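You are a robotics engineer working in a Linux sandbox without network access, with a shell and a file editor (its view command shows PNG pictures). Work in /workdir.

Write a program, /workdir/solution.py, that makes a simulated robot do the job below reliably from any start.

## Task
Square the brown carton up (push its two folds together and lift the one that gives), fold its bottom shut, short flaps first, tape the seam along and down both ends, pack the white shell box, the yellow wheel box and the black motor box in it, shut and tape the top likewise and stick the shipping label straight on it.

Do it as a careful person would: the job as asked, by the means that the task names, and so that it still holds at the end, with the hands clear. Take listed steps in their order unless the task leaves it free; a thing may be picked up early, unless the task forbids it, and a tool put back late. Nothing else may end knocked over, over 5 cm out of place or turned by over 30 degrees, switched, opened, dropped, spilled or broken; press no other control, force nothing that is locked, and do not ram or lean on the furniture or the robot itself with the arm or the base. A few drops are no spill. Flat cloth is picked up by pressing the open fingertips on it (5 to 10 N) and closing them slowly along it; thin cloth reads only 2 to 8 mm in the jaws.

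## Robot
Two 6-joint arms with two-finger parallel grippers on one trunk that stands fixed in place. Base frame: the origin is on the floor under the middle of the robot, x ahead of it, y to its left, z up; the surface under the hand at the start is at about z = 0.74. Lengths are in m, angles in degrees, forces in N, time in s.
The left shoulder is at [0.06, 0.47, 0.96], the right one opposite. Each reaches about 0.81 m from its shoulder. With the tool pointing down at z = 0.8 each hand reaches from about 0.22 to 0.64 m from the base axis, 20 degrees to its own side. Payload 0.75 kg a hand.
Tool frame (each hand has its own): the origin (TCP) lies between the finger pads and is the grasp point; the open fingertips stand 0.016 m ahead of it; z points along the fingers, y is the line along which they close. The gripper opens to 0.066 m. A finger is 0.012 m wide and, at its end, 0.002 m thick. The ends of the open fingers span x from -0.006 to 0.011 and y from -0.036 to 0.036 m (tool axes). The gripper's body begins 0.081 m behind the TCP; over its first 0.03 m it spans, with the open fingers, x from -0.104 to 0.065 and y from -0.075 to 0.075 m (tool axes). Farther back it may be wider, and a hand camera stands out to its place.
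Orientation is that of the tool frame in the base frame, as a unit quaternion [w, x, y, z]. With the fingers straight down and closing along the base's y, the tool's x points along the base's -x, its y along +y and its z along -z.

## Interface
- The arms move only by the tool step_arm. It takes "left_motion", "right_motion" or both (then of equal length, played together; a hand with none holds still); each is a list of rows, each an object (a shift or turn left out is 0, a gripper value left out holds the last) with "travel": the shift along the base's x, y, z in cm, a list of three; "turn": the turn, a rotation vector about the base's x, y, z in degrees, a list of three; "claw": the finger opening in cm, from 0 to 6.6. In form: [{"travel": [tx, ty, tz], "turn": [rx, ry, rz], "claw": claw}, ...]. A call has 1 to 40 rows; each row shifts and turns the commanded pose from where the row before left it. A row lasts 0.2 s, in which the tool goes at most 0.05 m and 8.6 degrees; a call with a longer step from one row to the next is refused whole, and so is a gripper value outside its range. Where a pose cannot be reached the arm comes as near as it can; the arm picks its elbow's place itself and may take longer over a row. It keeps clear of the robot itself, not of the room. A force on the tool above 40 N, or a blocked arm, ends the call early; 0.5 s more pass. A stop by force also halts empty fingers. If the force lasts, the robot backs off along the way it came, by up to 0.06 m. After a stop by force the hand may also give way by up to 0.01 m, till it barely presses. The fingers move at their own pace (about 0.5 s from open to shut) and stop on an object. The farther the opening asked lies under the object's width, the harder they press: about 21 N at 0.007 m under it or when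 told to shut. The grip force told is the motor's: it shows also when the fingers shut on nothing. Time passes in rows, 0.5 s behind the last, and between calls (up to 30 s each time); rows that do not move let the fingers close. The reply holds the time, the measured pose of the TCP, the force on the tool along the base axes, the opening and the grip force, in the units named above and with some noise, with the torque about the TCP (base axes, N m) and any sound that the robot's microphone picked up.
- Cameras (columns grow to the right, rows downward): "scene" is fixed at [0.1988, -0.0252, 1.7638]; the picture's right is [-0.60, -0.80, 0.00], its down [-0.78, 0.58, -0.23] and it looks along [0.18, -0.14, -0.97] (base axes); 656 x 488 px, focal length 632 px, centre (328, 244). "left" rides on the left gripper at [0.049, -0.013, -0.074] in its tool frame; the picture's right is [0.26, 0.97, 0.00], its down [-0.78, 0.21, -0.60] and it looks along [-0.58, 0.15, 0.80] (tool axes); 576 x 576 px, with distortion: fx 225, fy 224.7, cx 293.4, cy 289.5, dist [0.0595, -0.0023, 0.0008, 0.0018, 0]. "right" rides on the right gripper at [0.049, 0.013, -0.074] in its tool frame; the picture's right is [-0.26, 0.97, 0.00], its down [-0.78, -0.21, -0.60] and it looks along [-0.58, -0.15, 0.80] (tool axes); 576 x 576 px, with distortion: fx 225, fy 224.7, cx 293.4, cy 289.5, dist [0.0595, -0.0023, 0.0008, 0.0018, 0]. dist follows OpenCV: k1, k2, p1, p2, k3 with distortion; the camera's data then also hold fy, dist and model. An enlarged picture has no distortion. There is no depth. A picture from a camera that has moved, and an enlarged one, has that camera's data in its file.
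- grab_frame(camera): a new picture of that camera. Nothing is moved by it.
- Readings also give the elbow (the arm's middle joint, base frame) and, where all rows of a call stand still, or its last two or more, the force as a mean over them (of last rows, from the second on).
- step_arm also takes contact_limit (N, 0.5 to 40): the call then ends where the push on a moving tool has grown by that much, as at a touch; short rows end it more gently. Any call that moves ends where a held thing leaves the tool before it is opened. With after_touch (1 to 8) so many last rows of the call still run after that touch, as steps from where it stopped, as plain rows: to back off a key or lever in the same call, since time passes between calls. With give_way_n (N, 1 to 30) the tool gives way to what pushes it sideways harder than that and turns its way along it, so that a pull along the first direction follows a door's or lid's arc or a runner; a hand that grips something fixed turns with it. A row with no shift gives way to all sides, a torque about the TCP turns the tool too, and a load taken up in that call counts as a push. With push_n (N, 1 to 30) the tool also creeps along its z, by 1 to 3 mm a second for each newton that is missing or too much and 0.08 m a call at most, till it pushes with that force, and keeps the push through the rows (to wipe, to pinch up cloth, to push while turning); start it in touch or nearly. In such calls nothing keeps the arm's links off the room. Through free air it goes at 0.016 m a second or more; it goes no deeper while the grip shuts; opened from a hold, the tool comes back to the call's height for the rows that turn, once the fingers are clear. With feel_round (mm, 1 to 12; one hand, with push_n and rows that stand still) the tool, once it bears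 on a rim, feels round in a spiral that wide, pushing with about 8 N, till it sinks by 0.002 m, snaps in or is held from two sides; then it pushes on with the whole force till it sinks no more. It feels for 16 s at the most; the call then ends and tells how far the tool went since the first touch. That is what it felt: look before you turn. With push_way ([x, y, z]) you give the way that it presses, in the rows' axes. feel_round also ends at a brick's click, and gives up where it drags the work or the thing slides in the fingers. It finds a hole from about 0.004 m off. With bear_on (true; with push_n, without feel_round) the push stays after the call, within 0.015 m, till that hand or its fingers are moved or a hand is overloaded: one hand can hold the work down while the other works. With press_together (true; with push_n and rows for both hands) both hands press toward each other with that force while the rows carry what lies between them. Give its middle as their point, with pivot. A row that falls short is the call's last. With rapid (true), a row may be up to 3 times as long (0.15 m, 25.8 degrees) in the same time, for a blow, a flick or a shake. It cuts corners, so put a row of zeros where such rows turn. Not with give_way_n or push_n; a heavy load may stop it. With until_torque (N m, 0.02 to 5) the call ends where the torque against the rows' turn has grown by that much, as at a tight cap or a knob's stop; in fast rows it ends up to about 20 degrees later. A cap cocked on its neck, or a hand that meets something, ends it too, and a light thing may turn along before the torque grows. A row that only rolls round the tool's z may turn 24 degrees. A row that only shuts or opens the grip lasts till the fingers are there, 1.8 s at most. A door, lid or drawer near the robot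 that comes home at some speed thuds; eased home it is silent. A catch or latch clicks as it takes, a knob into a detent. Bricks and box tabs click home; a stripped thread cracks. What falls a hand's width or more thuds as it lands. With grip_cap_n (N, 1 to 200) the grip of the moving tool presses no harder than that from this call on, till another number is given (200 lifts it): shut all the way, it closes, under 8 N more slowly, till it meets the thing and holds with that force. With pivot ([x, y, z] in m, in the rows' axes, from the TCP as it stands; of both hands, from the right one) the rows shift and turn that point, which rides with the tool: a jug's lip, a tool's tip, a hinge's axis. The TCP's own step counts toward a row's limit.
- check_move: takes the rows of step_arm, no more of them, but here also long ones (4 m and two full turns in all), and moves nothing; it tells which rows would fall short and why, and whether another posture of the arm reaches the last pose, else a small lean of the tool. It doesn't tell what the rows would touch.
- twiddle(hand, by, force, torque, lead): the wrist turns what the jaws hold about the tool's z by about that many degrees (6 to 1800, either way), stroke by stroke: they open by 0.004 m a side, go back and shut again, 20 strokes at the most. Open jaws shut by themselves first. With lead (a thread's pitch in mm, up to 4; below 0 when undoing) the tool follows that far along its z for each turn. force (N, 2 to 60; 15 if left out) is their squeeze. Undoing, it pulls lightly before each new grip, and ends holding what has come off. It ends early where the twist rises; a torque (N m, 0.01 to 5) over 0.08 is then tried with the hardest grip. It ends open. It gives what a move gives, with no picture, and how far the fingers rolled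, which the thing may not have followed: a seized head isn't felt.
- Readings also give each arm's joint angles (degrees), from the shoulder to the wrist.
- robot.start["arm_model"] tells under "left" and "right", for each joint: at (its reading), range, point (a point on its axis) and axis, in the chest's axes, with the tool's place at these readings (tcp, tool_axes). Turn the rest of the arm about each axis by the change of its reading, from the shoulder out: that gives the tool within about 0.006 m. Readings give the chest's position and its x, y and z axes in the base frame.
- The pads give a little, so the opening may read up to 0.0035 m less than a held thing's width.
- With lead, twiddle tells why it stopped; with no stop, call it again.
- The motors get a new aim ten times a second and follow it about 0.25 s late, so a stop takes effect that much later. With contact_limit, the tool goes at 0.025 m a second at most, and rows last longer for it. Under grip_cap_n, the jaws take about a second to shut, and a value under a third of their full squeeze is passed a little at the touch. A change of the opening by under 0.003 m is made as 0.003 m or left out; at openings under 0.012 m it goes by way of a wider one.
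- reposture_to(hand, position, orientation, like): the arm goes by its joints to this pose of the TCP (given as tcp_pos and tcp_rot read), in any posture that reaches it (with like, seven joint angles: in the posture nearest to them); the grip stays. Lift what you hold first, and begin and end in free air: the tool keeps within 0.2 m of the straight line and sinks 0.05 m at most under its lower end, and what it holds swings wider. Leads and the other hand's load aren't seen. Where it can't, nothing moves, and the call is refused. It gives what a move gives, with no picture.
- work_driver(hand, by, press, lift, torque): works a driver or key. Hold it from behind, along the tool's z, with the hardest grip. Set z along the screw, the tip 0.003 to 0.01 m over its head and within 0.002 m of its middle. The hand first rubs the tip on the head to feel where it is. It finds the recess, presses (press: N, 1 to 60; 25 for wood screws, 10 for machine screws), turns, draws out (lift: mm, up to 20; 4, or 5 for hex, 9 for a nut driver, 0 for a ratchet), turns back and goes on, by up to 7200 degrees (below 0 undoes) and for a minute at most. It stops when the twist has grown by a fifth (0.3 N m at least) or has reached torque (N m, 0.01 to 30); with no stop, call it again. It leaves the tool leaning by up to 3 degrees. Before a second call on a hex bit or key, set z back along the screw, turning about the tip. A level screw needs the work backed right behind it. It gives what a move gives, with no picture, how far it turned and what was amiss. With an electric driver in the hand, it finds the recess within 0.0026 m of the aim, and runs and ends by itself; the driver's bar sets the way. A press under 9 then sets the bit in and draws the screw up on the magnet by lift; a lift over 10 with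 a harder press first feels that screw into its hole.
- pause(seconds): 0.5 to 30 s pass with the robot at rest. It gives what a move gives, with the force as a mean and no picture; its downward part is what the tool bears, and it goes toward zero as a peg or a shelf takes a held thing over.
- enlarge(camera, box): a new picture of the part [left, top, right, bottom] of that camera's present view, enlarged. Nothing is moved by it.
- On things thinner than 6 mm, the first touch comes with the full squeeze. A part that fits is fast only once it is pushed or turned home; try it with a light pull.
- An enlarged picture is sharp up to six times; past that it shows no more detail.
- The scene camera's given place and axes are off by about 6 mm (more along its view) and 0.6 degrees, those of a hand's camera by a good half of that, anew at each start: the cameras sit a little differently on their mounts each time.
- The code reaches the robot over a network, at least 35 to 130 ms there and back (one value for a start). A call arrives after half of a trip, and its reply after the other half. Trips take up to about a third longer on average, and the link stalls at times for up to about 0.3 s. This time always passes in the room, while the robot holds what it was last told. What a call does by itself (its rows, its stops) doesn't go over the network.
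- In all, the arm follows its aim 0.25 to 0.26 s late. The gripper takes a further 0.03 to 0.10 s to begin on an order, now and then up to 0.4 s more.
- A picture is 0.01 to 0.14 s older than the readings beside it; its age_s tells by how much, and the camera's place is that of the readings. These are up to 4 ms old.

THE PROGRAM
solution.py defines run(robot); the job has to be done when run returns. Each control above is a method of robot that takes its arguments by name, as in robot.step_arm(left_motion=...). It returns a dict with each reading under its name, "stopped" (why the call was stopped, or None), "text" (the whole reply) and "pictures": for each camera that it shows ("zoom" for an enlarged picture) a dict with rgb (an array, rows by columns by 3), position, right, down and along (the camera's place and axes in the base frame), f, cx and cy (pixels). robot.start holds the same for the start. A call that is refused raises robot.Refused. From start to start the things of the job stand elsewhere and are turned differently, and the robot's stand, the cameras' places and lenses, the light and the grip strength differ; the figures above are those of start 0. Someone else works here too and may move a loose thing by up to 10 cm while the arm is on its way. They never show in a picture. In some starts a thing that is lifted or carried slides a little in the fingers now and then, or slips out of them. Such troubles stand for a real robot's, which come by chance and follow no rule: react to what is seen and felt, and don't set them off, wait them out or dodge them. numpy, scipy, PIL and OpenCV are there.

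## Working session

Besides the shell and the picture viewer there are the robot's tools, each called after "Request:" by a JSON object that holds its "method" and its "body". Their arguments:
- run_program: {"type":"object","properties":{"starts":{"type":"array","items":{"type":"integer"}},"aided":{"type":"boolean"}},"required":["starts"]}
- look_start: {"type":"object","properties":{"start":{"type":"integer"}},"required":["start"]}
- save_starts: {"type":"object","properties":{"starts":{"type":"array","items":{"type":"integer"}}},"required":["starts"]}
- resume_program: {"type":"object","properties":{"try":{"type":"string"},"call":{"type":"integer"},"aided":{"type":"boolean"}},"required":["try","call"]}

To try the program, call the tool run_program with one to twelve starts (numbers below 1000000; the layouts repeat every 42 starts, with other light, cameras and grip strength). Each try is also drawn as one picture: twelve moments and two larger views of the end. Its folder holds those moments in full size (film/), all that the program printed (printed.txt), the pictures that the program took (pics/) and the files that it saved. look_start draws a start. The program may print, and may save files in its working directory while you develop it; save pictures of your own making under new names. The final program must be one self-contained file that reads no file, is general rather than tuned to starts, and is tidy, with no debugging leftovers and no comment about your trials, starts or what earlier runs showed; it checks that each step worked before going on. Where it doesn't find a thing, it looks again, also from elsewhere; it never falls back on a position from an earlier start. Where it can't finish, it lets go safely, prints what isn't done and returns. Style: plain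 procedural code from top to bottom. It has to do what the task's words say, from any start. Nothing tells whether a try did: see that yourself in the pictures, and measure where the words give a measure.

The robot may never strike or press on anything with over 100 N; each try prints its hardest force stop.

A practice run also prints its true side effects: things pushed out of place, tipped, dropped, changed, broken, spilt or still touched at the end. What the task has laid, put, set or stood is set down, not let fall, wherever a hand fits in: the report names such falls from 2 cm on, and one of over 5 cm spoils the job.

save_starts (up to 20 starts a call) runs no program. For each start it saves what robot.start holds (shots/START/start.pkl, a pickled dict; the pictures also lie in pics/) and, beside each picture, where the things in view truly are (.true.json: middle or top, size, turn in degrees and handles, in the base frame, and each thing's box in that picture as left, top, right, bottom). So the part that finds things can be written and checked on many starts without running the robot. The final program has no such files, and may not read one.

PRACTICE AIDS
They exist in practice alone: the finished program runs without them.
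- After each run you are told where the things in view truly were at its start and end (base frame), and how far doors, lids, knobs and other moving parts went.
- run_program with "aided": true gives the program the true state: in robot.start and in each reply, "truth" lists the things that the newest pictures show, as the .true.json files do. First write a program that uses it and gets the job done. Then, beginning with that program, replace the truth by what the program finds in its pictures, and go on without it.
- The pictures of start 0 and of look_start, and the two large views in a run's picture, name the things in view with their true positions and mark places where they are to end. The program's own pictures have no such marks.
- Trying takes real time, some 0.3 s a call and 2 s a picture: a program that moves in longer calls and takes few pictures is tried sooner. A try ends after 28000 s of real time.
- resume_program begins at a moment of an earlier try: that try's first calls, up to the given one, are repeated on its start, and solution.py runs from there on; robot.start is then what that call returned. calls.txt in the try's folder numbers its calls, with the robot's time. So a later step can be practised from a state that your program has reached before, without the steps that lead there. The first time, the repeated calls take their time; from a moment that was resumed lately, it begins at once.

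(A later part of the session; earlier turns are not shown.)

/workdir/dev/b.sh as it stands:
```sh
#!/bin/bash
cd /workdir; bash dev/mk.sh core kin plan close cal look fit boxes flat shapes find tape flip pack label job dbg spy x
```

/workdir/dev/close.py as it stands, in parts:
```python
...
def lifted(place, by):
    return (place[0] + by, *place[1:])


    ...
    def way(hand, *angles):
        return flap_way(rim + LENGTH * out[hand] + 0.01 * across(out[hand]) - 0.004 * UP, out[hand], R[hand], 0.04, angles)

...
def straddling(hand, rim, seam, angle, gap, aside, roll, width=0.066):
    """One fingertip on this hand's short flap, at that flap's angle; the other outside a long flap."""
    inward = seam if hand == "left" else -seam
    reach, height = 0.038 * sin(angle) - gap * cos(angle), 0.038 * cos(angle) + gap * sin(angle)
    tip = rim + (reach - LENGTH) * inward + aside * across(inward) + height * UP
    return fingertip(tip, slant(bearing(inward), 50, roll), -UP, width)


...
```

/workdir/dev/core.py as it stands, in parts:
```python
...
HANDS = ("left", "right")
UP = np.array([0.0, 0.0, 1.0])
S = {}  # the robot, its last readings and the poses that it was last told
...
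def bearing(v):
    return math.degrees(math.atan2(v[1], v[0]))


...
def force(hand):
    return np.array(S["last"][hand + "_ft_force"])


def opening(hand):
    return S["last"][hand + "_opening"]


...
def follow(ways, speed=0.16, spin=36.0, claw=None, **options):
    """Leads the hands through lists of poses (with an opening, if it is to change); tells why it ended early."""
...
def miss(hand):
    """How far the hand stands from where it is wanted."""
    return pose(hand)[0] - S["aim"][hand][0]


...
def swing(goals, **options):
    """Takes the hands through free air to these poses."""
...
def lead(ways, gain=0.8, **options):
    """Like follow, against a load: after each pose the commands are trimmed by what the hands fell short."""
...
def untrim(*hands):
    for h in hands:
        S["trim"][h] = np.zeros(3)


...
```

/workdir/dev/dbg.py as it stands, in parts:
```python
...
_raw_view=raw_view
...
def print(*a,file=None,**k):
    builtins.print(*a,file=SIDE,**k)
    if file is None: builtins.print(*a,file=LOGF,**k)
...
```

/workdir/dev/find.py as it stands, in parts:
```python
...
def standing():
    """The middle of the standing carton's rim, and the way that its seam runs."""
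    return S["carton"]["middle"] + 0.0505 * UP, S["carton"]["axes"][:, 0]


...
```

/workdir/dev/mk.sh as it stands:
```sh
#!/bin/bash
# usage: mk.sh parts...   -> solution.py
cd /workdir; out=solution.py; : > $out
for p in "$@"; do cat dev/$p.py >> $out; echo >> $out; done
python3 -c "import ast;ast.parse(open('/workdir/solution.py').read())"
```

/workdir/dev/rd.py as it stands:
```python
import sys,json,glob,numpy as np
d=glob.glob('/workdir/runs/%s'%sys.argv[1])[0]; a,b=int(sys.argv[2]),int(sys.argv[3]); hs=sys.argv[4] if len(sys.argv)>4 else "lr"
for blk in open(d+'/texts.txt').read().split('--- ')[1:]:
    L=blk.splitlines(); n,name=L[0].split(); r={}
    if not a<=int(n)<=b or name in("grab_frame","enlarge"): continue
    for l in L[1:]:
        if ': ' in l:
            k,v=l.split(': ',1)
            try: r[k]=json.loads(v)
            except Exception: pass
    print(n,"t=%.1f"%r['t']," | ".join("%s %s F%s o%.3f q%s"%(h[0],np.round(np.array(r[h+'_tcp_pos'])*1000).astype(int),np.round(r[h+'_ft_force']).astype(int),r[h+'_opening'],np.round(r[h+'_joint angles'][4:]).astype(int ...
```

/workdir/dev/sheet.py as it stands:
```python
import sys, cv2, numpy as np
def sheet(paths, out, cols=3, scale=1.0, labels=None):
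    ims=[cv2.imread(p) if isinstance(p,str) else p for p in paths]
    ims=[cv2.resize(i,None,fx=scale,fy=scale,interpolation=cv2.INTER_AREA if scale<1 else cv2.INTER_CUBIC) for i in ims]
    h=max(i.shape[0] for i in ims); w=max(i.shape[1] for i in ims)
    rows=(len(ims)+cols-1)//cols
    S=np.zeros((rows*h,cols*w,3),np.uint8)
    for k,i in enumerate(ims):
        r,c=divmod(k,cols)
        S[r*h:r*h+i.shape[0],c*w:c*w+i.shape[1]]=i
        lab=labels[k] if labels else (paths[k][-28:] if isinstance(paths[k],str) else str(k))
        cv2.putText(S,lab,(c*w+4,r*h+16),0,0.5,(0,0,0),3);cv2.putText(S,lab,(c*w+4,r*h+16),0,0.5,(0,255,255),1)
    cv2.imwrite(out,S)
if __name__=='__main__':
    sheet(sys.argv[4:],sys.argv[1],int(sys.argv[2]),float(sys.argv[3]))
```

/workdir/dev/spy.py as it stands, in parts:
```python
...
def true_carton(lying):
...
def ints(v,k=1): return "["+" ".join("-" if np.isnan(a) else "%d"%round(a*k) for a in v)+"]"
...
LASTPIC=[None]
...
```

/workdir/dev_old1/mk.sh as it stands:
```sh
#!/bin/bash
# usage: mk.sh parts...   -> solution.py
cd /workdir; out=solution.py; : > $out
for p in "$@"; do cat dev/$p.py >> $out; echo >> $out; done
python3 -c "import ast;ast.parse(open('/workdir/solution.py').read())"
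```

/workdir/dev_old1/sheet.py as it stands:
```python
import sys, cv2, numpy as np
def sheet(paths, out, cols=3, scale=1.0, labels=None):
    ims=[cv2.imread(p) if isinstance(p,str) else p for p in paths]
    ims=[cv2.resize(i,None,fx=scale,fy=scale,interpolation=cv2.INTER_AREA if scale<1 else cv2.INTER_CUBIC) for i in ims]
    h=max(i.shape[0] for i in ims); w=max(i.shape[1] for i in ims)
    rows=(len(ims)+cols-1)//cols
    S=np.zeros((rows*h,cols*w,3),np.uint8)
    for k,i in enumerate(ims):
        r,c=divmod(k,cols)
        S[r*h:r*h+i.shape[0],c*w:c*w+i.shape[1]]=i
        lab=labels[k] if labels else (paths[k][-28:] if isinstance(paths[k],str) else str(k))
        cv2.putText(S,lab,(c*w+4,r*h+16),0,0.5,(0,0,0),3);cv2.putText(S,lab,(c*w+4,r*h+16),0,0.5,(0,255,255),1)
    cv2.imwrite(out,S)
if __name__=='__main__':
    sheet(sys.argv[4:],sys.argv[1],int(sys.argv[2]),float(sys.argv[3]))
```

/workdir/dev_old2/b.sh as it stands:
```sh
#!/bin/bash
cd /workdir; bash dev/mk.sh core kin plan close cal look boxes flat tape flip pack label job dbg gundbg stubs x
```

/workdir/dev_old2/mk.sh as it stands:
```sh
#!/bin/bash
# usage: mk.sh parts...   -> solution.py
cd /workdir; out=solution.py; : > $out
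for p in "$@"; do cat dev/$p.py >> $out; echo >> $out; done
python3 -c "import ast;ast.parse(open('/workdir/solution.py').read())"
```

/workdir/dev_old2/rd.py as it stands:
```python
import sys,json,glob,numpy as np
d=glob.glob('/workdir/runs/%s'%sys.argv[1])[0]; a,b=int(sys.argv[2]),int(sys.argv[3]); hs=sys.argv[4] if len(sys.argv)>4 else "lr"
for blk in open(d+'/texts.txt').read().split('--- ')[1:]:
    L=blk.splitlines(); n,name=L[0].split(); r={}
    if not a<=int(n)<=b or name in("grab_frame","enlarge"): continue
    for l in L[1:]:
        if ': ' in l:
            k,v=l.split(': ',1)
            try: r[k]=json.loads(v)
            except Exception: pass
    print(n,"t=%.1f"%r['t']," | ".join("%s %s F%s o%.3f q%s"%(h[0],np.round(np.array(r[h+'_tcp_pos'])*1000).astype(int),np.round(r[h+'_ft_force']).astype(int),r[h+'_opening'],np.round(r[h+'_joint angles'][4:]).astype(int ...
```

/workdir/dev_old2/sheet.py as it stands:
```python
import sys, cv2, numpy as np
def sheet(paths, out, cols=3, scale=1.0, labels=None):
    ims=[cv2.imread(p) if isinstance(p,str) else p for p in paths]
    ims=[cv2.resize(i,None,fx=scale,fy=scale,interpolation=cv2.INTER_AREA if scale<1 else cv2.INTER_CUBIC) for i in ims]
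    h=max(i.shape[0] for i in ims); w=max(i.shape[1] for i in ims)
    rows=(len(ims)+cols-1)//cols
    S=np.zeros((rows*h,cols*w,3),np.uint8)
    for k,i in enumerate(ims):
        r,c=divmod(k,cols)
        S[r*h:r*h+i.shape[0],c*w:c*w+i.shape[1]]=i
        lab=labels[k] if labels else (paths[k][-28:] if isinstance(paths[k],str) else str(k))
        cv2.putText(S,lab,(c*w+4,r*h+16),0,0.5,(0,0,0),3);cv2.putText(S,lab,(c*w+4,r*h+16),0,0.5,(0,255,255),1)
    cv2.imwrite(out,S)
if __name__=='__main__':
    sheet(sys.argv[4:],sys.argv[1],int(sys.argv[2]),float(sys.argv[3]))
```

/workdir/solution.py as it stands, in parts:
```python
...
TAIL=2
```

```bash
cd /workdir; cat >> dev/spy.py <<'E'
def peek(tag,cams=("scene",),lying=False):
    """dev: a picture for the truth, and one line of state"""
    for c in cams: LASTPIC[0]=_raw_view(c)
    S["seen"]={n:t for n,t in S.get("seen",{}).items() if t.get("call",0)>S["robot"].n-len(cams)}
    t=true_carton(lying); out="%-8s %d "%(tag,S["robot"].n)+" ".join("%s e%s F%s o%.0f g%.0f"%(h[0],ints(miss(h),1e3),ints(force(h)),opening(h)*1e3,S["last"][h+"_gripper_force"]) for h in HANDS)
    if t: out+=" | %s %.1f th%.0f %s"%(ints(t["middle"],1e3),bearing(t["axes"][:,0]),t["shear"],ints(t["flaps"]))+(" TILT %.0f"%t["tilt"] if t["tilt"]>2 else "")
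    print(out)
E
cat > dev/x.py <<'E'
RESUME=138; TAIL=30
def body():
    S["step"]="shut"; rim,seam=standing()
    def ways(*stages):
        return {hand: [straddling(hand, rim, seam, *stage) for stage in stages] for hand in HANDS}
    swing({hand: lifted(way[0], 0.03 * UP) for hand, way in ways((50, 0.06, 0.037, 15)).items()}); peek("a",("scene","right"))
    for st_ in ((50, 0.03, 0.037, 15), (50, 0.008, 0.025, 15), (65, 0, 0.024, 18)):
        follow(ways(st_), speed=0.1); peek(str(st_[:2]),("scene","right"))
    for st_ in ((80, 0, 0.024, 22), (90, 0, 0.024, 30), (90, 0, 0.024, 38)):
        lead(ways(st_), speed=0.08); peek(str(st_[::3]),("scene","right"))
    for roll in ((48, 0.066), (58, 0.066), (68, 0.066), (77, 0.064), (85, 0.058), (86, 0.054)):
        lead(ways((90, 0, 0.024, *roll)), speed=0.05, spin=25); peek(str(roll[0]),("scene","right","left"))
E
bash dev/b.sh; python3 dev/rd.py 101_start29 138 160; grep -n "std\|stand" runs/098_start28/log.txt | head
```

```text
139 t=284.4 l [ 332  -17 1039] F[ 3 -8  1] o0.066 q[-35  32  24] | r [ 419 -291 1037] F[-7 -1 -4] o0.066 q[  42  109 -109]
140 t=285.3 l [ 334  -16 1039] F[ 2 -5  0] o0.066 q[-35  31  23] | r [ 420 -290 1036] F[1 1 2] o0.066 q[  42  108 -110]
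141 t=286.1 l [ 334  -16 1038] F[ 0 -3  2] o0.066 q[-36  30  24] | r [ 419 -290 1033] F[9 1 1] o0.066 q[  42  108 -110]
142 t=288.2 l [352 -60 959] F[-4  9  1] o0.066 q[-46  23  33] | r [ 397 -249  952] F[3 0 4] o0.066 q[  42   93 -113]
143 t=289.0 l [354 -64 954] F[-5  8  2] o0.066 q[-46  22  29] | r [ 396 -246  948] F[ 2 -2  5] o0.066 q[  43   93 -110]
144 t=290.0 l [357 -67 946] F[-3  7  4] o0.066 q[-50  21  25] | r [ 393 -241  942] F[ 2 -3  7] o0.066 q[  43   91 -102]
145 t=291.0 l [357 -70 945] F[-2  8  2] o0.066 q[-49  22  17] | r [ 394 -236  943] F[-4 -3  2] o0.066 q[ 43  91 -94]
146 t=292.0 l [357 -73 947] F[-2 10  3] o0.066 q[-47  23   6] | r [ 393 -234  945] F[-8 -5  0] o0.066 q[ 43  92 -84]
147 t=293.0 l [360 -75 949] F[-2 16  2] o0.066 q[-46  25  -5] | r [ 395 -231  948] F[-12  -9   0] o0.066 q[ 43  92 -73]
148 t=294.1 l [358 -81 951] F[ 1 15  1] o0.066 q[-45  27 -16] | r [ 400 -227  951] F[-11 -11   0] o0.066 q[ 43  93 -61]
149 t=295.1 l [348 -90 955] F[ 1 16  0] o0.066 q[-46  28 -23] | r [ 402 -217  954] F[-10  -8   0] o0.066 q[ 44  93 -50]
150 t=296.1 l [349 -89 951] F[ 3 13 -1] o0.060 q[-47  29 -29] | r [ 404 -212  951] F[-15  -7  -1] o0.059 q[ 44  94 -43]
151 t=297.4 l [343 -92 951] F[8 2 1] o0.055 q[-47  29 -30] | r [ 407 -215  949] F[-11  -5   0] o0.055 q[ 44  94 -42]
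152 t=298.6 l [342 -92 950] F[ 4 -8  1] o0.055 q[-47  26 -32] | r [ 400 -223  960] F[7 3 0] o0.066 q[ 44  94 -59]
153 t=301.5 l [341 -92 952] F[-1  2  2] o0.054 q[-47  26 -32] | r [ 429 -250 1047] F[0 0 0] o0.066 q[ 24  99 -46]
154 t=302.3 l [341 -92 954] F[ 2 -3 -2] o0.054 q[-47  26 -33] | r [ 428 -250 1052] F[-1 -1 -4] o0.066 q[ 24  99 -46]
155 t=304.9 l [340 -92 956] F[ 1 -2 -3] o0.054 q[-47  26 -33] | r [ 378 -272 1111] F[6 2 4] o0.066 q[ 30  83 -77]
156 t=305.7 l [340 -92 956] F[ 0 -2 -3] o0.054 q[-47  26 -33] | r [ 378 -271 1102] F[5 2 3] o0.066 q[ 30  81 -78]
158 t=308.5 l [340 -93 957] F[ 1 -2 -2] o0.054 q[-47  26 -33] | r [ 275 -220 1110] F[3 3 5] o0.066 q[-10  64  19]
159 t=309.3 l [340 -93 957] F[ 1 -2 -4] o0.054 q[-47  26 -33] | r [ 275 -220 1102] F[1 0 3] o0.066 q[-10  63  20]
160 t=310.0 l [340 -93 958] F[ 1 -4 -2] o0.054 q[-47  26 -33] | r [ 276 -219 1098] F[0 2 3] o0.066 q[-10  63  20]
7:   stand 0.376 -0.165 0.866 brg -45.9 th 77.9 tilt 0.0 [-0.  0.  0. -7.]
8:## MARK stand call 130 t=230.4
9:   stand 0.373 -0.165 0.866 brg -45.9 th 88.4 tilt 0.1 [56. 55. -0. -7.]
10:   stand 0.372 -0.165 0.866 brg -43.5 th 91.2 tilt 0.3 [86. 90. 55. 21.]
11:   stand 0.374 -0.162 0.866 brg -43.1 th 90.6 tilt 0.3 [90. 90. 30. 90.]
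12:   stand 0.371 -0.165 0.866 brg -43.2 th 90.6 tilt 0.2 [90. 90. 89. 90.]
29:   stand 0.372 -0.165 0.866 brg -43.2 th 90.5 tilt 0.4 [90. 90. 90. 90.]
```

Request:
{"method": "resume_program", "body": {"try": "101_start29", "call": 138, "aided": true}}

```text
start 29: the program ran to its end; ended at 300 s after 46 calls; force stops 0; side effects: parcel left bottom is still touched; parcel back bottom is still touched; parcel right bottom is still touched; sold shell is still touched; sold wheels is still touched; sold motor is still touched; picture: runs/102_start29/film.png
truly, at the start (base frame, m): brown carton middle [0.477, -0.157, 0.742], turned -87.0 degrees; white shell box middle [0.557, 0.024, 0.774], turned 0.0 degrees; brown carton inside top [0.433, -0.159, 0.818], turned -87.0 degrees; yellow wheel box middle [0.453, 0.149, 0.755], turned 3.0 degrees; black motor box middle [0.334, 0.099, 0.758], turned -61.0 degrees; shipping label middle [0.576, 0.149, 0.815], turned -87.0 degrees; brown carton front bottom flap middle [0.389, -0.161, 0.742], turned to 0.0 degrees (shut 90.0, open 0.0); brown carton back bottom flap middle [0.395, -0.311, 0.751], turned to 0.0 degrees (shut 90.0, open 0.0); brown carton left bottom flap middle [0.391, -0.126, 0.748], turned to 0.0 degrees (shut 90.0, open 0.0); brown carton back wall middle [0.484, -0.307, 0.751], turned to 178.0 degrees (shut 90.0, open 0.0); brown carton left wall middle [0.476, -0.122, 0.748], turned to 2.0 degrees (shut 90.0, open 0.0); brown carton front top flap middle [0.566, -0.153, 0.742], turned to 0.0 degrees (shut 90.0, open 0.0); brown carton back top flap middle [0.573, -0.303, 0.751], turned to 0.0 degrees (shut 90.0, open 0.0); brown carton left top flap middle [0.561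, -0.118, 0.748], turned to 0.0 degrees (shut 90.0, open 0.0); label feeder middle [0.614, 0.151, 0.777], turned -87.0 degrees; red tape gun middle [0.489, -0.549, 0.769], turned 7.0 degrees
truly, at the end (base frame, m): brown carton middle [0.465, -0.073, 0.866], turned 129.0 degrees; white shell box middle [-0.083, 0.002, 0.867], turned -90.0 degrees; brown carton inside top [0.405, -0.121, 0.911], turned 129.0 degrees; yellow wheel box middle [0.006, 0.045, 0.848], turned -90.0 degrees; black motor box middle [0.006, -0.062, 0.851], turned -90.0 degrees; shipping label middle [0.576, 0.149, 0.815], turned -87.0 degrees; brown carton right bottom flap middle [0.358, -0.064, 0.914], turned to 89.3 degrees (shut 90.0, open 0.0); brown carton left bottom flap middle [0.452, -0.178, 0.918], turned to 83.2 degrees (shut 90.0, open 0.0); brown carton back bottom flap middle [0.357, -0.16, 0.952], turned to 24.3 degrees (shut 90.0, open 0.0); brown carton right wall middle [0.334, -0.034, 0.866], turned to 89.9 degrees (shut 90.0, open 0.0); brown carton left wall middle [0.475, -0.208, 0.866], turned to 89.9 degrees (shut 90.0, open 0.0); brown carton front bottom flap middle [0.453, -0.082, 0.952], turned to 22.0 degrees (shut 90.0, open 0.0); brown carton back wall middle [0.345, -0.17, 0.866], turned to 90.1 degrees (shut 90.0, open 0.0); brown carton right top flap middle [0.334, -0.034, 0.782], turned to 0.0 degrees (shut 90.0, open 0.0); brown carton left top flap middle [0.475, -0.208, 0.781], turned to -0.0 degrees (shut 90.0, open 0.0); brown carton back top flap middle [0.345, -0.17, 0.778], turned to -0.6 degrees (shut 90.0, open 0.0)
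truly, parts that move: brown carton front bottom flap turns from 90 (shut) to 0 (open) degrees: 0 at the start, 0 to 41.6 on the way, 22 at the end; brown carton back bottom flap turns from 90 (shut) to 0 (open) degrees: 0 at the start, -8.3 to 34.2 on the way, 24.3 at the end; brown carton left bottom flap turns from 90 (shut) to 0 (open) degrees: 0 at the start, 0 to 108.2 on the way, 83.2 at the end; brown carton back wall turns from 90 (shut) to 0 (open) degrees: 178 at the start, 45 to 178 on the way, 90.1 at the end; brown carton left wall turns from 90 (shut) to 0 (open) degrees: 2 at the start, 2 to 135 on the way, 89.9 at the end; brown carton front top flap turns from 90 (shut) to 0 (open) degrees: 0 at the start, 0 to 2.1 on the way, 0.9 at the end; brown carton back top flap turns from 90 (shut) to 0 (open) degrees: 0 at the start, -0.6 to 0.9 on the way, -0.6 at the end; brown carton left top flap turns from 90 (shut) to 0 (open) degrees: 0 at the start, 0 to 0 on the way, -0 at the end
restored 101 call 138
a        142 l e[0 0 1] F[2 -6 1] o66 g0 r e[1 0 1] F[2 0 2] o66 g0 | [377 -151 866] -45.3 th90 [57 54 1 -7]
(50, 0.03) 145 l e[1 1 7] F[1 -2 2] o66 g0 r e[0 0 1] F[2 0 2] o66 g0 | [377 -151 866] -45.3 th90 [57 54 1 -7]
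(50, 0.008) 148 l e[-1 1 6] F[-2 8 0] o66 g0 r e[0 0 1] F[1 0 2] o66 g0 | [377 -151 866] -45.3 th90 [57 54 1 -7]
(65, 0)  151 l e[0 1 8] F[-4 8 1] o66 g0 r e[2 0 2] F[2 -2 5] o66 g0 | [378 -150 866] -44.7 th90 [64 56 1 -6]
(80, 22) 154 l e[0 0 11] F[-4 7 2] o66 g0 r e[2 0 3] F[3 -1 4] o66 g0 | [378 -150 866] -44.7 th89 [79 68 1 -4]
(90, 30) 157 l e[1 0 5] F[-2 8 4] o66 g0 r e[0 1 2] F[3 -2 6] o66 g0 | [378 -147 866] -44.8 th88 [94 89 2 -2]
(90, 38) 160 l e[0 0 0] F[-2 7 4] o66 g0 r e[0 0 -1] F[-7 -2 3] o66 g0 | [377 -147 866] -44.8 th88 [98 94 6 4]
48       164 l e[2 3 -1] F[0 9 3] o66 g0 r e[-1 -2 -2] F[-8 -5 1] o66 g0 | [377 -148 866] -44.8 th87 [99 96 10 11]
58       168 l e[7 5 -2] F[-1 15 2] o66 g1 r e[-1 -3 -2] F[-11 -9 0] o66 g0 | [378 -148 866] -45.0 th87 [99 96 16 19]
68       172 l e[7 6 -3] F[1 17 1] o66 g0 r e[0 -4 -2] F[-10 -10 0] o66 g0 | [381 -146 866] -42.4 th87 [96 96 27 24]
77       176 l e[0 -1 0] F[0 17 0] o63 g2 r e[1 0 0] F[-11 -12 0] o66 g0 | [378 -142 867] -34.5 th87 [91 90 42 30]
85       180 l e[-11 -8 2] F[0 2 3] o57 g0 r e[-2 8 3] F[-9 -5 1] o59 g3 | [387 -130 867] -43.3 th89 [85 86 22 33]
86       184 l e[-6 -5 -1] F[1 -10 2] o53 g0 r e[-1 5 4] F[-8 0 4] o54 g0 | [405 -121 866] -50.9 th90 [83 89 22 24]
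## END call 184
```

```bash
cd /workdir; ls runs/102_start29/pics/*.png | tail -16 | xargs -n1 basename | tr '\n' ' '; P=runs/102_start29/pics; f=($(ls $P/*.png | tail -18)); python3 - <<E
import cv2,sys
sys.path.insert(0,'/workdir/dev')
from sheet import sheet
f="${f[@]}".split()
ims=[]
for k in (3,6,9):
    a=cv2.imread(f[k]); ims+= [cv2.resize(a[150:400,230:480],(440,440),interpolation=cv2.INTER_CUBIC),cv2.imread(f[k+1])[100:540,70:510],cv2.imread(f[k+2])[100:540,70:510]]
sheet(ims,'dev/out/a.png',3,0.9)
E
```

```text
191_left.png 193_scene.png 194_right.png 195_left.png 197_scene.png 198_right.png 199_left.png 201_scene.png 202_right.png 203_left.png 205_scene.png 206_right.png 207_left.png 209_scene.png 210_right.png 211_left.png 
```

View /workdir/dev/out/a.png

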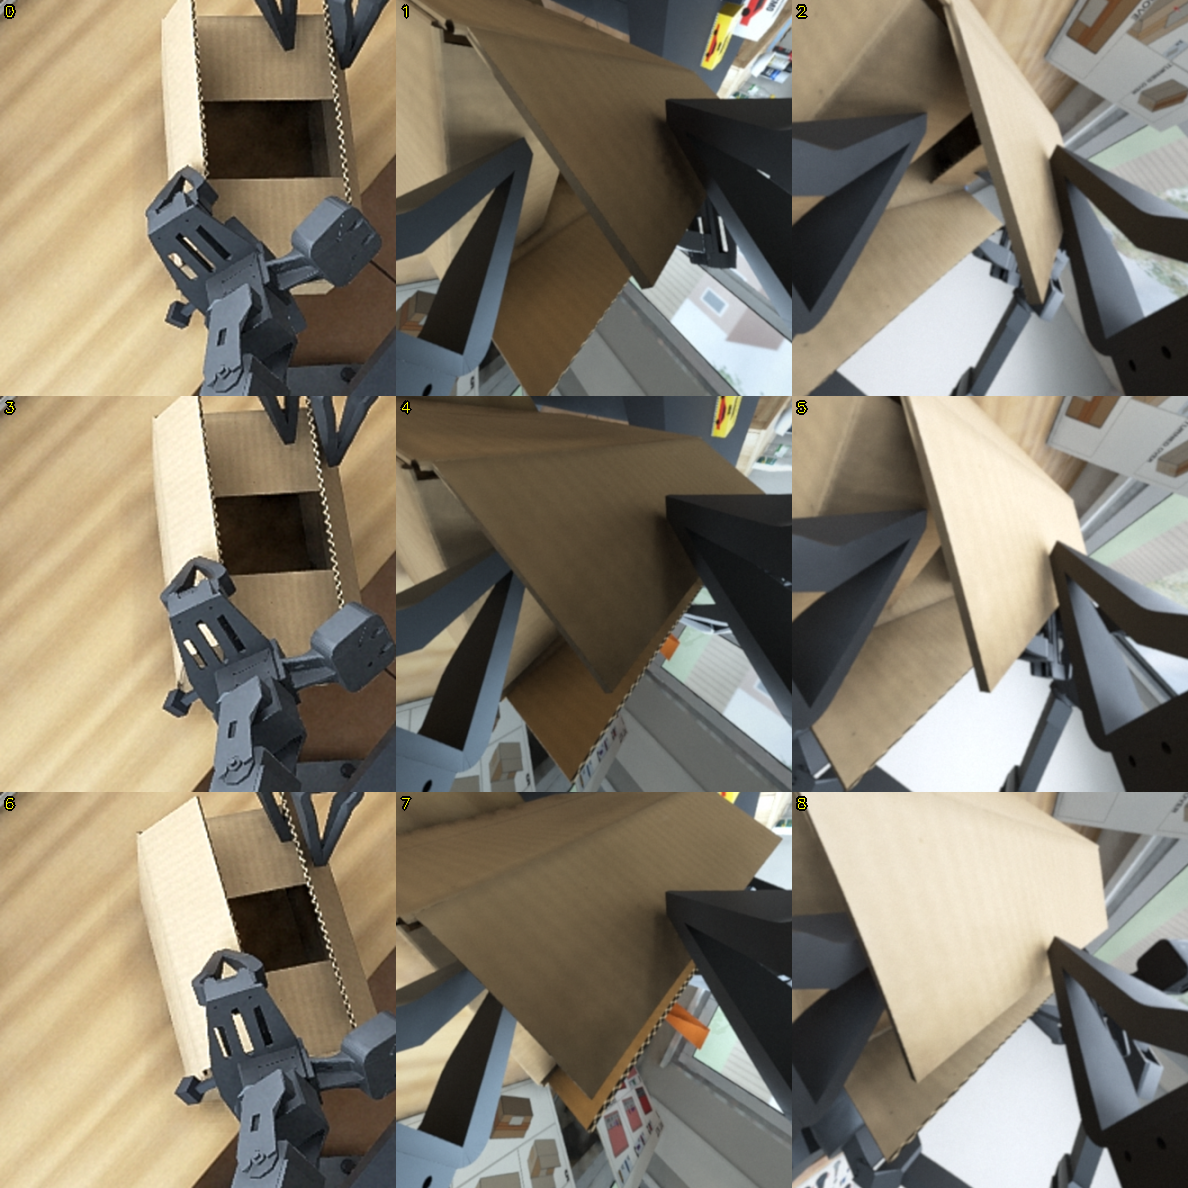

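```bash
cd /workdir; cat >> dev/spy.py <<'E'
def peek2(tag,cams=("scene","right")):
    """as peek, in the carton's axes"""
    for c in cams: _raw_view(c)
    S["seen"]={n:t for n,t in S.get("seen",{}).items() if t.get("call",0)>S["robot"].n-len(cams)}; A=S["carton"]["axes"]
    t=true_carton(False) if cams else None; out="%-7s"%tag+" ".join("%s e%s F%s g%.0f"%(h[0],ints(miss(h)@A,1e3),ints(force(h)@A),S["last"][h+"_gripper_force"]) for h in HANDS)
    if t: out+=" | %s %.1f th%.0f %s"%(ints((t["middle"]-S["carton"]["middle"])@A,1e3),bearing(t["axes"][:,0])-bearing(A[:,0]),t["shear"],ints(t["flaps"]))+(" TILT %.0f"%t["tilt"] if t["tilt"]>2 else "")
    print(out)
E
cat > dev/x.py <<'E'
RESUME=138; TAIL=30
def body():
    S["step"]="shut"; rim,seam=standing()
    for up in (0.09,0):
        cams=() if up else ("scene","right")
        def ways(*stages):
            return {hand: [straddling(hand, rim+up*UP, seam, *stage) for stage in stages] for hand in HANDS}
        def step(stage,**k):
            follow(ways(stage),**k)
            for h in HANDS: S["trim"][h]=S["trim"][h]-0.8*miss(h)*UP
        untrim(*HANDS)
        swing({hand: lifted(way[0], 0.03 * UP) for hand, way in ways((50, 0.06, 0.037, 15)).items()})
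        follow(ways((50, 0.03, 0.037, 15), (50, 0.008, 0.025, 15), (65, 0, 0.024, 18)), speed=0.1)
        for st_ in ((80, 0, 0.024, 22), (90, 0, 0.024, 30), (90, 0, 0.024, 38)):
            step(st_, speed=0.08)
        peek2("38",cams)
        for roll in ((48, 0.066), (58, 0.066), (68, 0.066), (77, 0.064), (85, 0.058), (86, 0.054)):
            step((90, 0, 0.024, *roll), speed=0.05, spin=25); peek2(str(roll[0]),cams)
E
bash dev/b.sh
```

```text
(no output)
```

Request:
{"method": "resume_program", "body": {"try": "101_start29", "call": 138, "aided": true}}

```text
start 29: the program ran to its end; ended at 312 s after 38 calls; force stops 0; side effects: parcel left bottom is still touched; parcel back bottom is still touched; parcel right bottom is still touched; parcel front bottom is still touched; sold shell is still touched; sold wheels is still touched; picture: runs/103_start29/film.png
truly, at the start (base frame, m): brown carton middle [0.477, -0.157, 0.742], turned -87.0 degrees; white shell box middle [0.557, 0.024, 0.774], turned 0.0 degrees; brown carton inside top [0.433, -0.159, 0.818], turned -87.0 degrees; yellow wheel box middle [0.453, 0.149, 0.755], turned 3.0 degrees; black motor box middle [0.334, 0.099, 0.758], turned -61.0 degrees; shipping label middle [0.576, 0.149, 0.815], turned -87.0 degrees; brown carton front bottom flap middle [0.389, -0.161, 0.742], turned to 0.0 degrees (shut 90.0, open 0.0); brown carton back bottom flap middle [0.395, -0.311, 0.751], turned to 0.0 degrees (shut 90.0, open 0.0); brown carton left bottom flap middle [0.391, -0.126, 0.748], turned to 0.0 degrees (shut 90.0, open 0.0); brown carton back wall middle [0.484, -0.307, 0.751], turned to 178.0 degrees (shut 90.0, open 0.0); brown carton left wall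 middle [0.476, -0.122, 0.748], turned to 2.0 degrees (shut 90.0, open 0.0); brown carton front top flap middle [0.566, -0.153, 0.742], turned to 0.0 degrees (shut 90.0, open 0.0); brown carton back top flap middle [0.573, -0.303, 0.751], turned to 0.0 degrees (shut 90.0, open 0.0); brown carton left top flap middle [0.561, -0.118, 0.748], turned to 0.0 degrees (shut 90.0, open 0.0); label feeder middle [0.614, 0.151, 0.777], turned -87.0 degrees; red tape gun middle [0.489, -0.549, 0.769], turned 7.0 degrees
truly, at the end (base frame, m): brown carton middle [0.439, -0.092, 0.87], turned 138.0 degrees; white shell box middle [-0.083, 0.002, 0.867], turned -90.0 degrees; brown carton inside top [0.387, -0.149, 0.913], turned 138.0 degrees; yellow wheel box middle [0.006, 0.045, 0.848], turned -90.0 degrees; black motor box middle [0.006, -0.062, 0.851], turned -90.0 degrees; shipping label middle [0.576, 0.149, 0.815], turned -87.0 degrees; brown carton left bottom flap middle [0.44, -0.196, 0.915], turned to 91.3 degrees (shut 90.0, open 0.0); brown carton right bottom flap middle [0.329, -0.099, 0.913], turned to 92.5 degrees (shut 90.0, open 0.0); brown carton front bottom flap middle [0.422, -0.11, 0.951], turned to 37.1 degrees (shut 90.0, open 0.0); brown carton back bottom flap middle [0.347, -0.183, 0.946], turned to 42.9 degrees (shut 90.0, open 0.0); brown carton left wall middle [0.468, -0.222, 0.869], turned to 87.6 degrees (shut 90.0, open 0.0); brown carton right wall middle [0.302, -0.072, 0.868], turned to 87.6 degrees (shut 90.0, open 0.0); brown carton back wall middle [0.331, -0.201, 0.867], turned to 92.5 degrees (shut 90.0, open 0.0); brown carton left top flap middle [0.47, -0.221, 0.784], turned to -0.0 degrees (shut 90.0, open 0.0); brown carton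 right top flap middle [0.304, -0.07, 0.783], turned to 0.0 degrees (shut 90.0, open 0.0); brown carton front top flap middle [0.44, -0.091, 0.782], turned to 1.1 degrees (shut 90.0, open 0.0)
truly, parts that move: brown carton front bottom flap turns from 90 (shut) to 0 (open) degrees: 0 at the start, 0 to 37.1 on the way, 37.1 at the end; brown carton back bottom flap turns from 90 (shut) to 0 (open) degrees: 0 at the start, -7 to 42.9 on the way, 42.9 at the end; brown carton left bottom flap turns from 90 (shut) to 0 (open) degrees: 0 at the start, 0 to 99.1 on the way, 91.3 at the end; brown carton back wall turns from 90 (shut) to 0 (open) degrees: 178 at the start, 89.5 to 178 on the way, 92.5 at the end; brown carton left wall turns from 90 (shut) to 0 (open) degrees: 2 at the start, 2 to 90.5 on the way, 87.6 at the end; brown carton front top flap turns from 90 (shut) to 0 (open) degrees: 0 at the start, 0 to 2 on the way, 1.1 at the end; brown carton back top flap turns from 90 (shut) to 0 (open) degrees: 0 at the start, -0.2 to 0 on the way, -0.1 at the end; brown carton left top flap turns from 90 (shut) to 0 (open) degrees: 0 at the start, 0 to 0 on the way, -0 at the end
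restored 102 call 138
38     l e[-1 0 -1] F[-9 4 -2] g0 r e[0 1 0] F[-3 -7 -2] g0
48     l e[-2 1 0] F[-7 2 0] g0 r e[0 0 0] F[-3 -8 -3] g0
58     l e[-1 1 -1] F[-8 3 -2] g0 r e[-1 0 1] F[-3 -8 -2] g0
68     l e[-1 1 0] F[-10 4 -1] g0 r e[0 -1 0] F[-4 -8 -3] g0
77     l e[-1 2 1] F[-8 5 -3] g0 r e[0 -1 0] F[-4 -8 -2] g0
85     l e[0 0 0] F[-1 1 2] g0 r e[0 0 -1] F[-4 -8 -2] g0
86     l e[0 1 -4] F[5 -3 2] g0 r e[-2 0 1] F[-3 -7 -1] g0
38     l e[0 -1 0] F[-8 4 3] g0 r e[1 1 -1] F[-2 -8 1] g0 | [-2 4 0] 0.7 th89 [97 94 6 6]
48     l e[0 4 -2] F[-9 5 3] g1 r e[2 -1 -2] F[-3 -9 1] g0 | [-2 4 0] 1.3 th87 [99 98 10 11]
58     l e[1 10 -3] F[-10 9 2] g0 r e[3 -3 -2] F[-2 -13 1] g0 | [-2 5 -1] 1.0 th87 [99 98 15 18]
68     l e[1 15 -3] F[-12 11 2] g0 r e[6 -5 -2] F[1 -16 0] g0 | [0 9 0] 3.3 th87 [98 97 22 20]
77     l e[2 18 -2] F[-11 11 -1] g0 r e[7 -5 0] F[1 -14 -1] g0 | [3 8 0] 8.2 th87 [92 92 25 29]
85     l e[5 24 0] F[-7 13 0] g4 r e[0 -4 0] F[-4 -17 -2] g3 | [1 10 1] 4.1 th87 [91 92 33 40]
86     l e[6 22 1] F[5 6 2] g8 r e[-2 -5 1] F[-4 -14 0] g8 | [1 11 2] 3.3 th88 [91 92 37 43]
## END call 176
```

```bash
cd /workdir && wc -l dev/*.py && cat dev/b.sh && cat dev/x.py && ls runs | tail -20
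```

```text
    89 dev/boxes.py
   142 dev/cal.py
    22 dev/calt.py
    95 dev/close.py
   315 dev/core.py
   187 dev/dbg.py
    16 dev/drv.py
    71 dev/dry.py
   139 dev/find.py
   143 dev/fit.py
   149 dev/flat.py
    31 dev/flip.py
    56 dev/geo.py
    21 dev/gundbg.py
    23 dev/ident.py
     9 dev/ik.py
   174 dev/job.py
    58 dev/kin.py
    43 dev/label.py
    21 dev/logs.py
    38 dev/look.py
    16 dev/looks.py
    54 dev/pack.py
    95 dev/plan.py
    10 dev/pt.py
    11 dev/rd.py
    68 dev/shapes.py
    15 dev/sheet.py
    99 dev/spy.py
    81 dev/stubs.py
     4 dev/t.py
   143 dev/tape.py
    30 dev/tools.py
    18 dev/x.py
    19 dev/x_close.py
    41 dev/x_tape.py
  2546 total
#!/bin/bash
cd /workdir; bash dev/mk.sh core kin plan close cal look fit boxes flat shapes find tape flip pack label job dbg spy x
RESUME=138; TAIL=30
def body():
    S["step"]="shut"; rim,seam=standing()
    for up in (0.09,0):
        cams=() if up else ("scene","right")
        def ways(*stages):
            return {hand: [straddling(hand, rim+up*UP, seam, *stage) for stage in stages] for hand in HANDS}
        def step(stage,**k):
            follow(ways(stage),**k)
            for h in HANDS: S["trim"][h]=S["trim"][h]-0.8*miss(h)*UP
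        untrim(*HANDS)
        swing({hand: lifted(way[0], 0.03 * UP) for hand, way in ways((50, 0.06, 0.037, 15)).items()})
        follow(ways((50, 0.03, 0.037, 15), (50, 0.008, 0.025, 15), (65, 0, 0.024, 18)), speed=0.1)
        for st_ in ((80, 0, 0.024, 22), (90, 0, 0.024, 30), (90, 0, 0.024, 38)):
            step(st_, speed=0.08)
        peek2("38",cams)
        for roll in ((48, 0.066), (58, 0.066), (68, 0.066), (77, 0.064), (85, 0.058), (86, 0.054)):
            step((90, 0, 0.024, *roll), speed=0.05, spin=25); peek2(str(roll[0]),cams)
098_start5
099_start28
100_start0
100_start10
100_start16
100_start19
100_start29
100_start32
100_start33
100_start5
101_start0
101_start10
101_start16
101_start19
101_start29
101_start32
101_start33
101_start5
102_start29
103_start29
```

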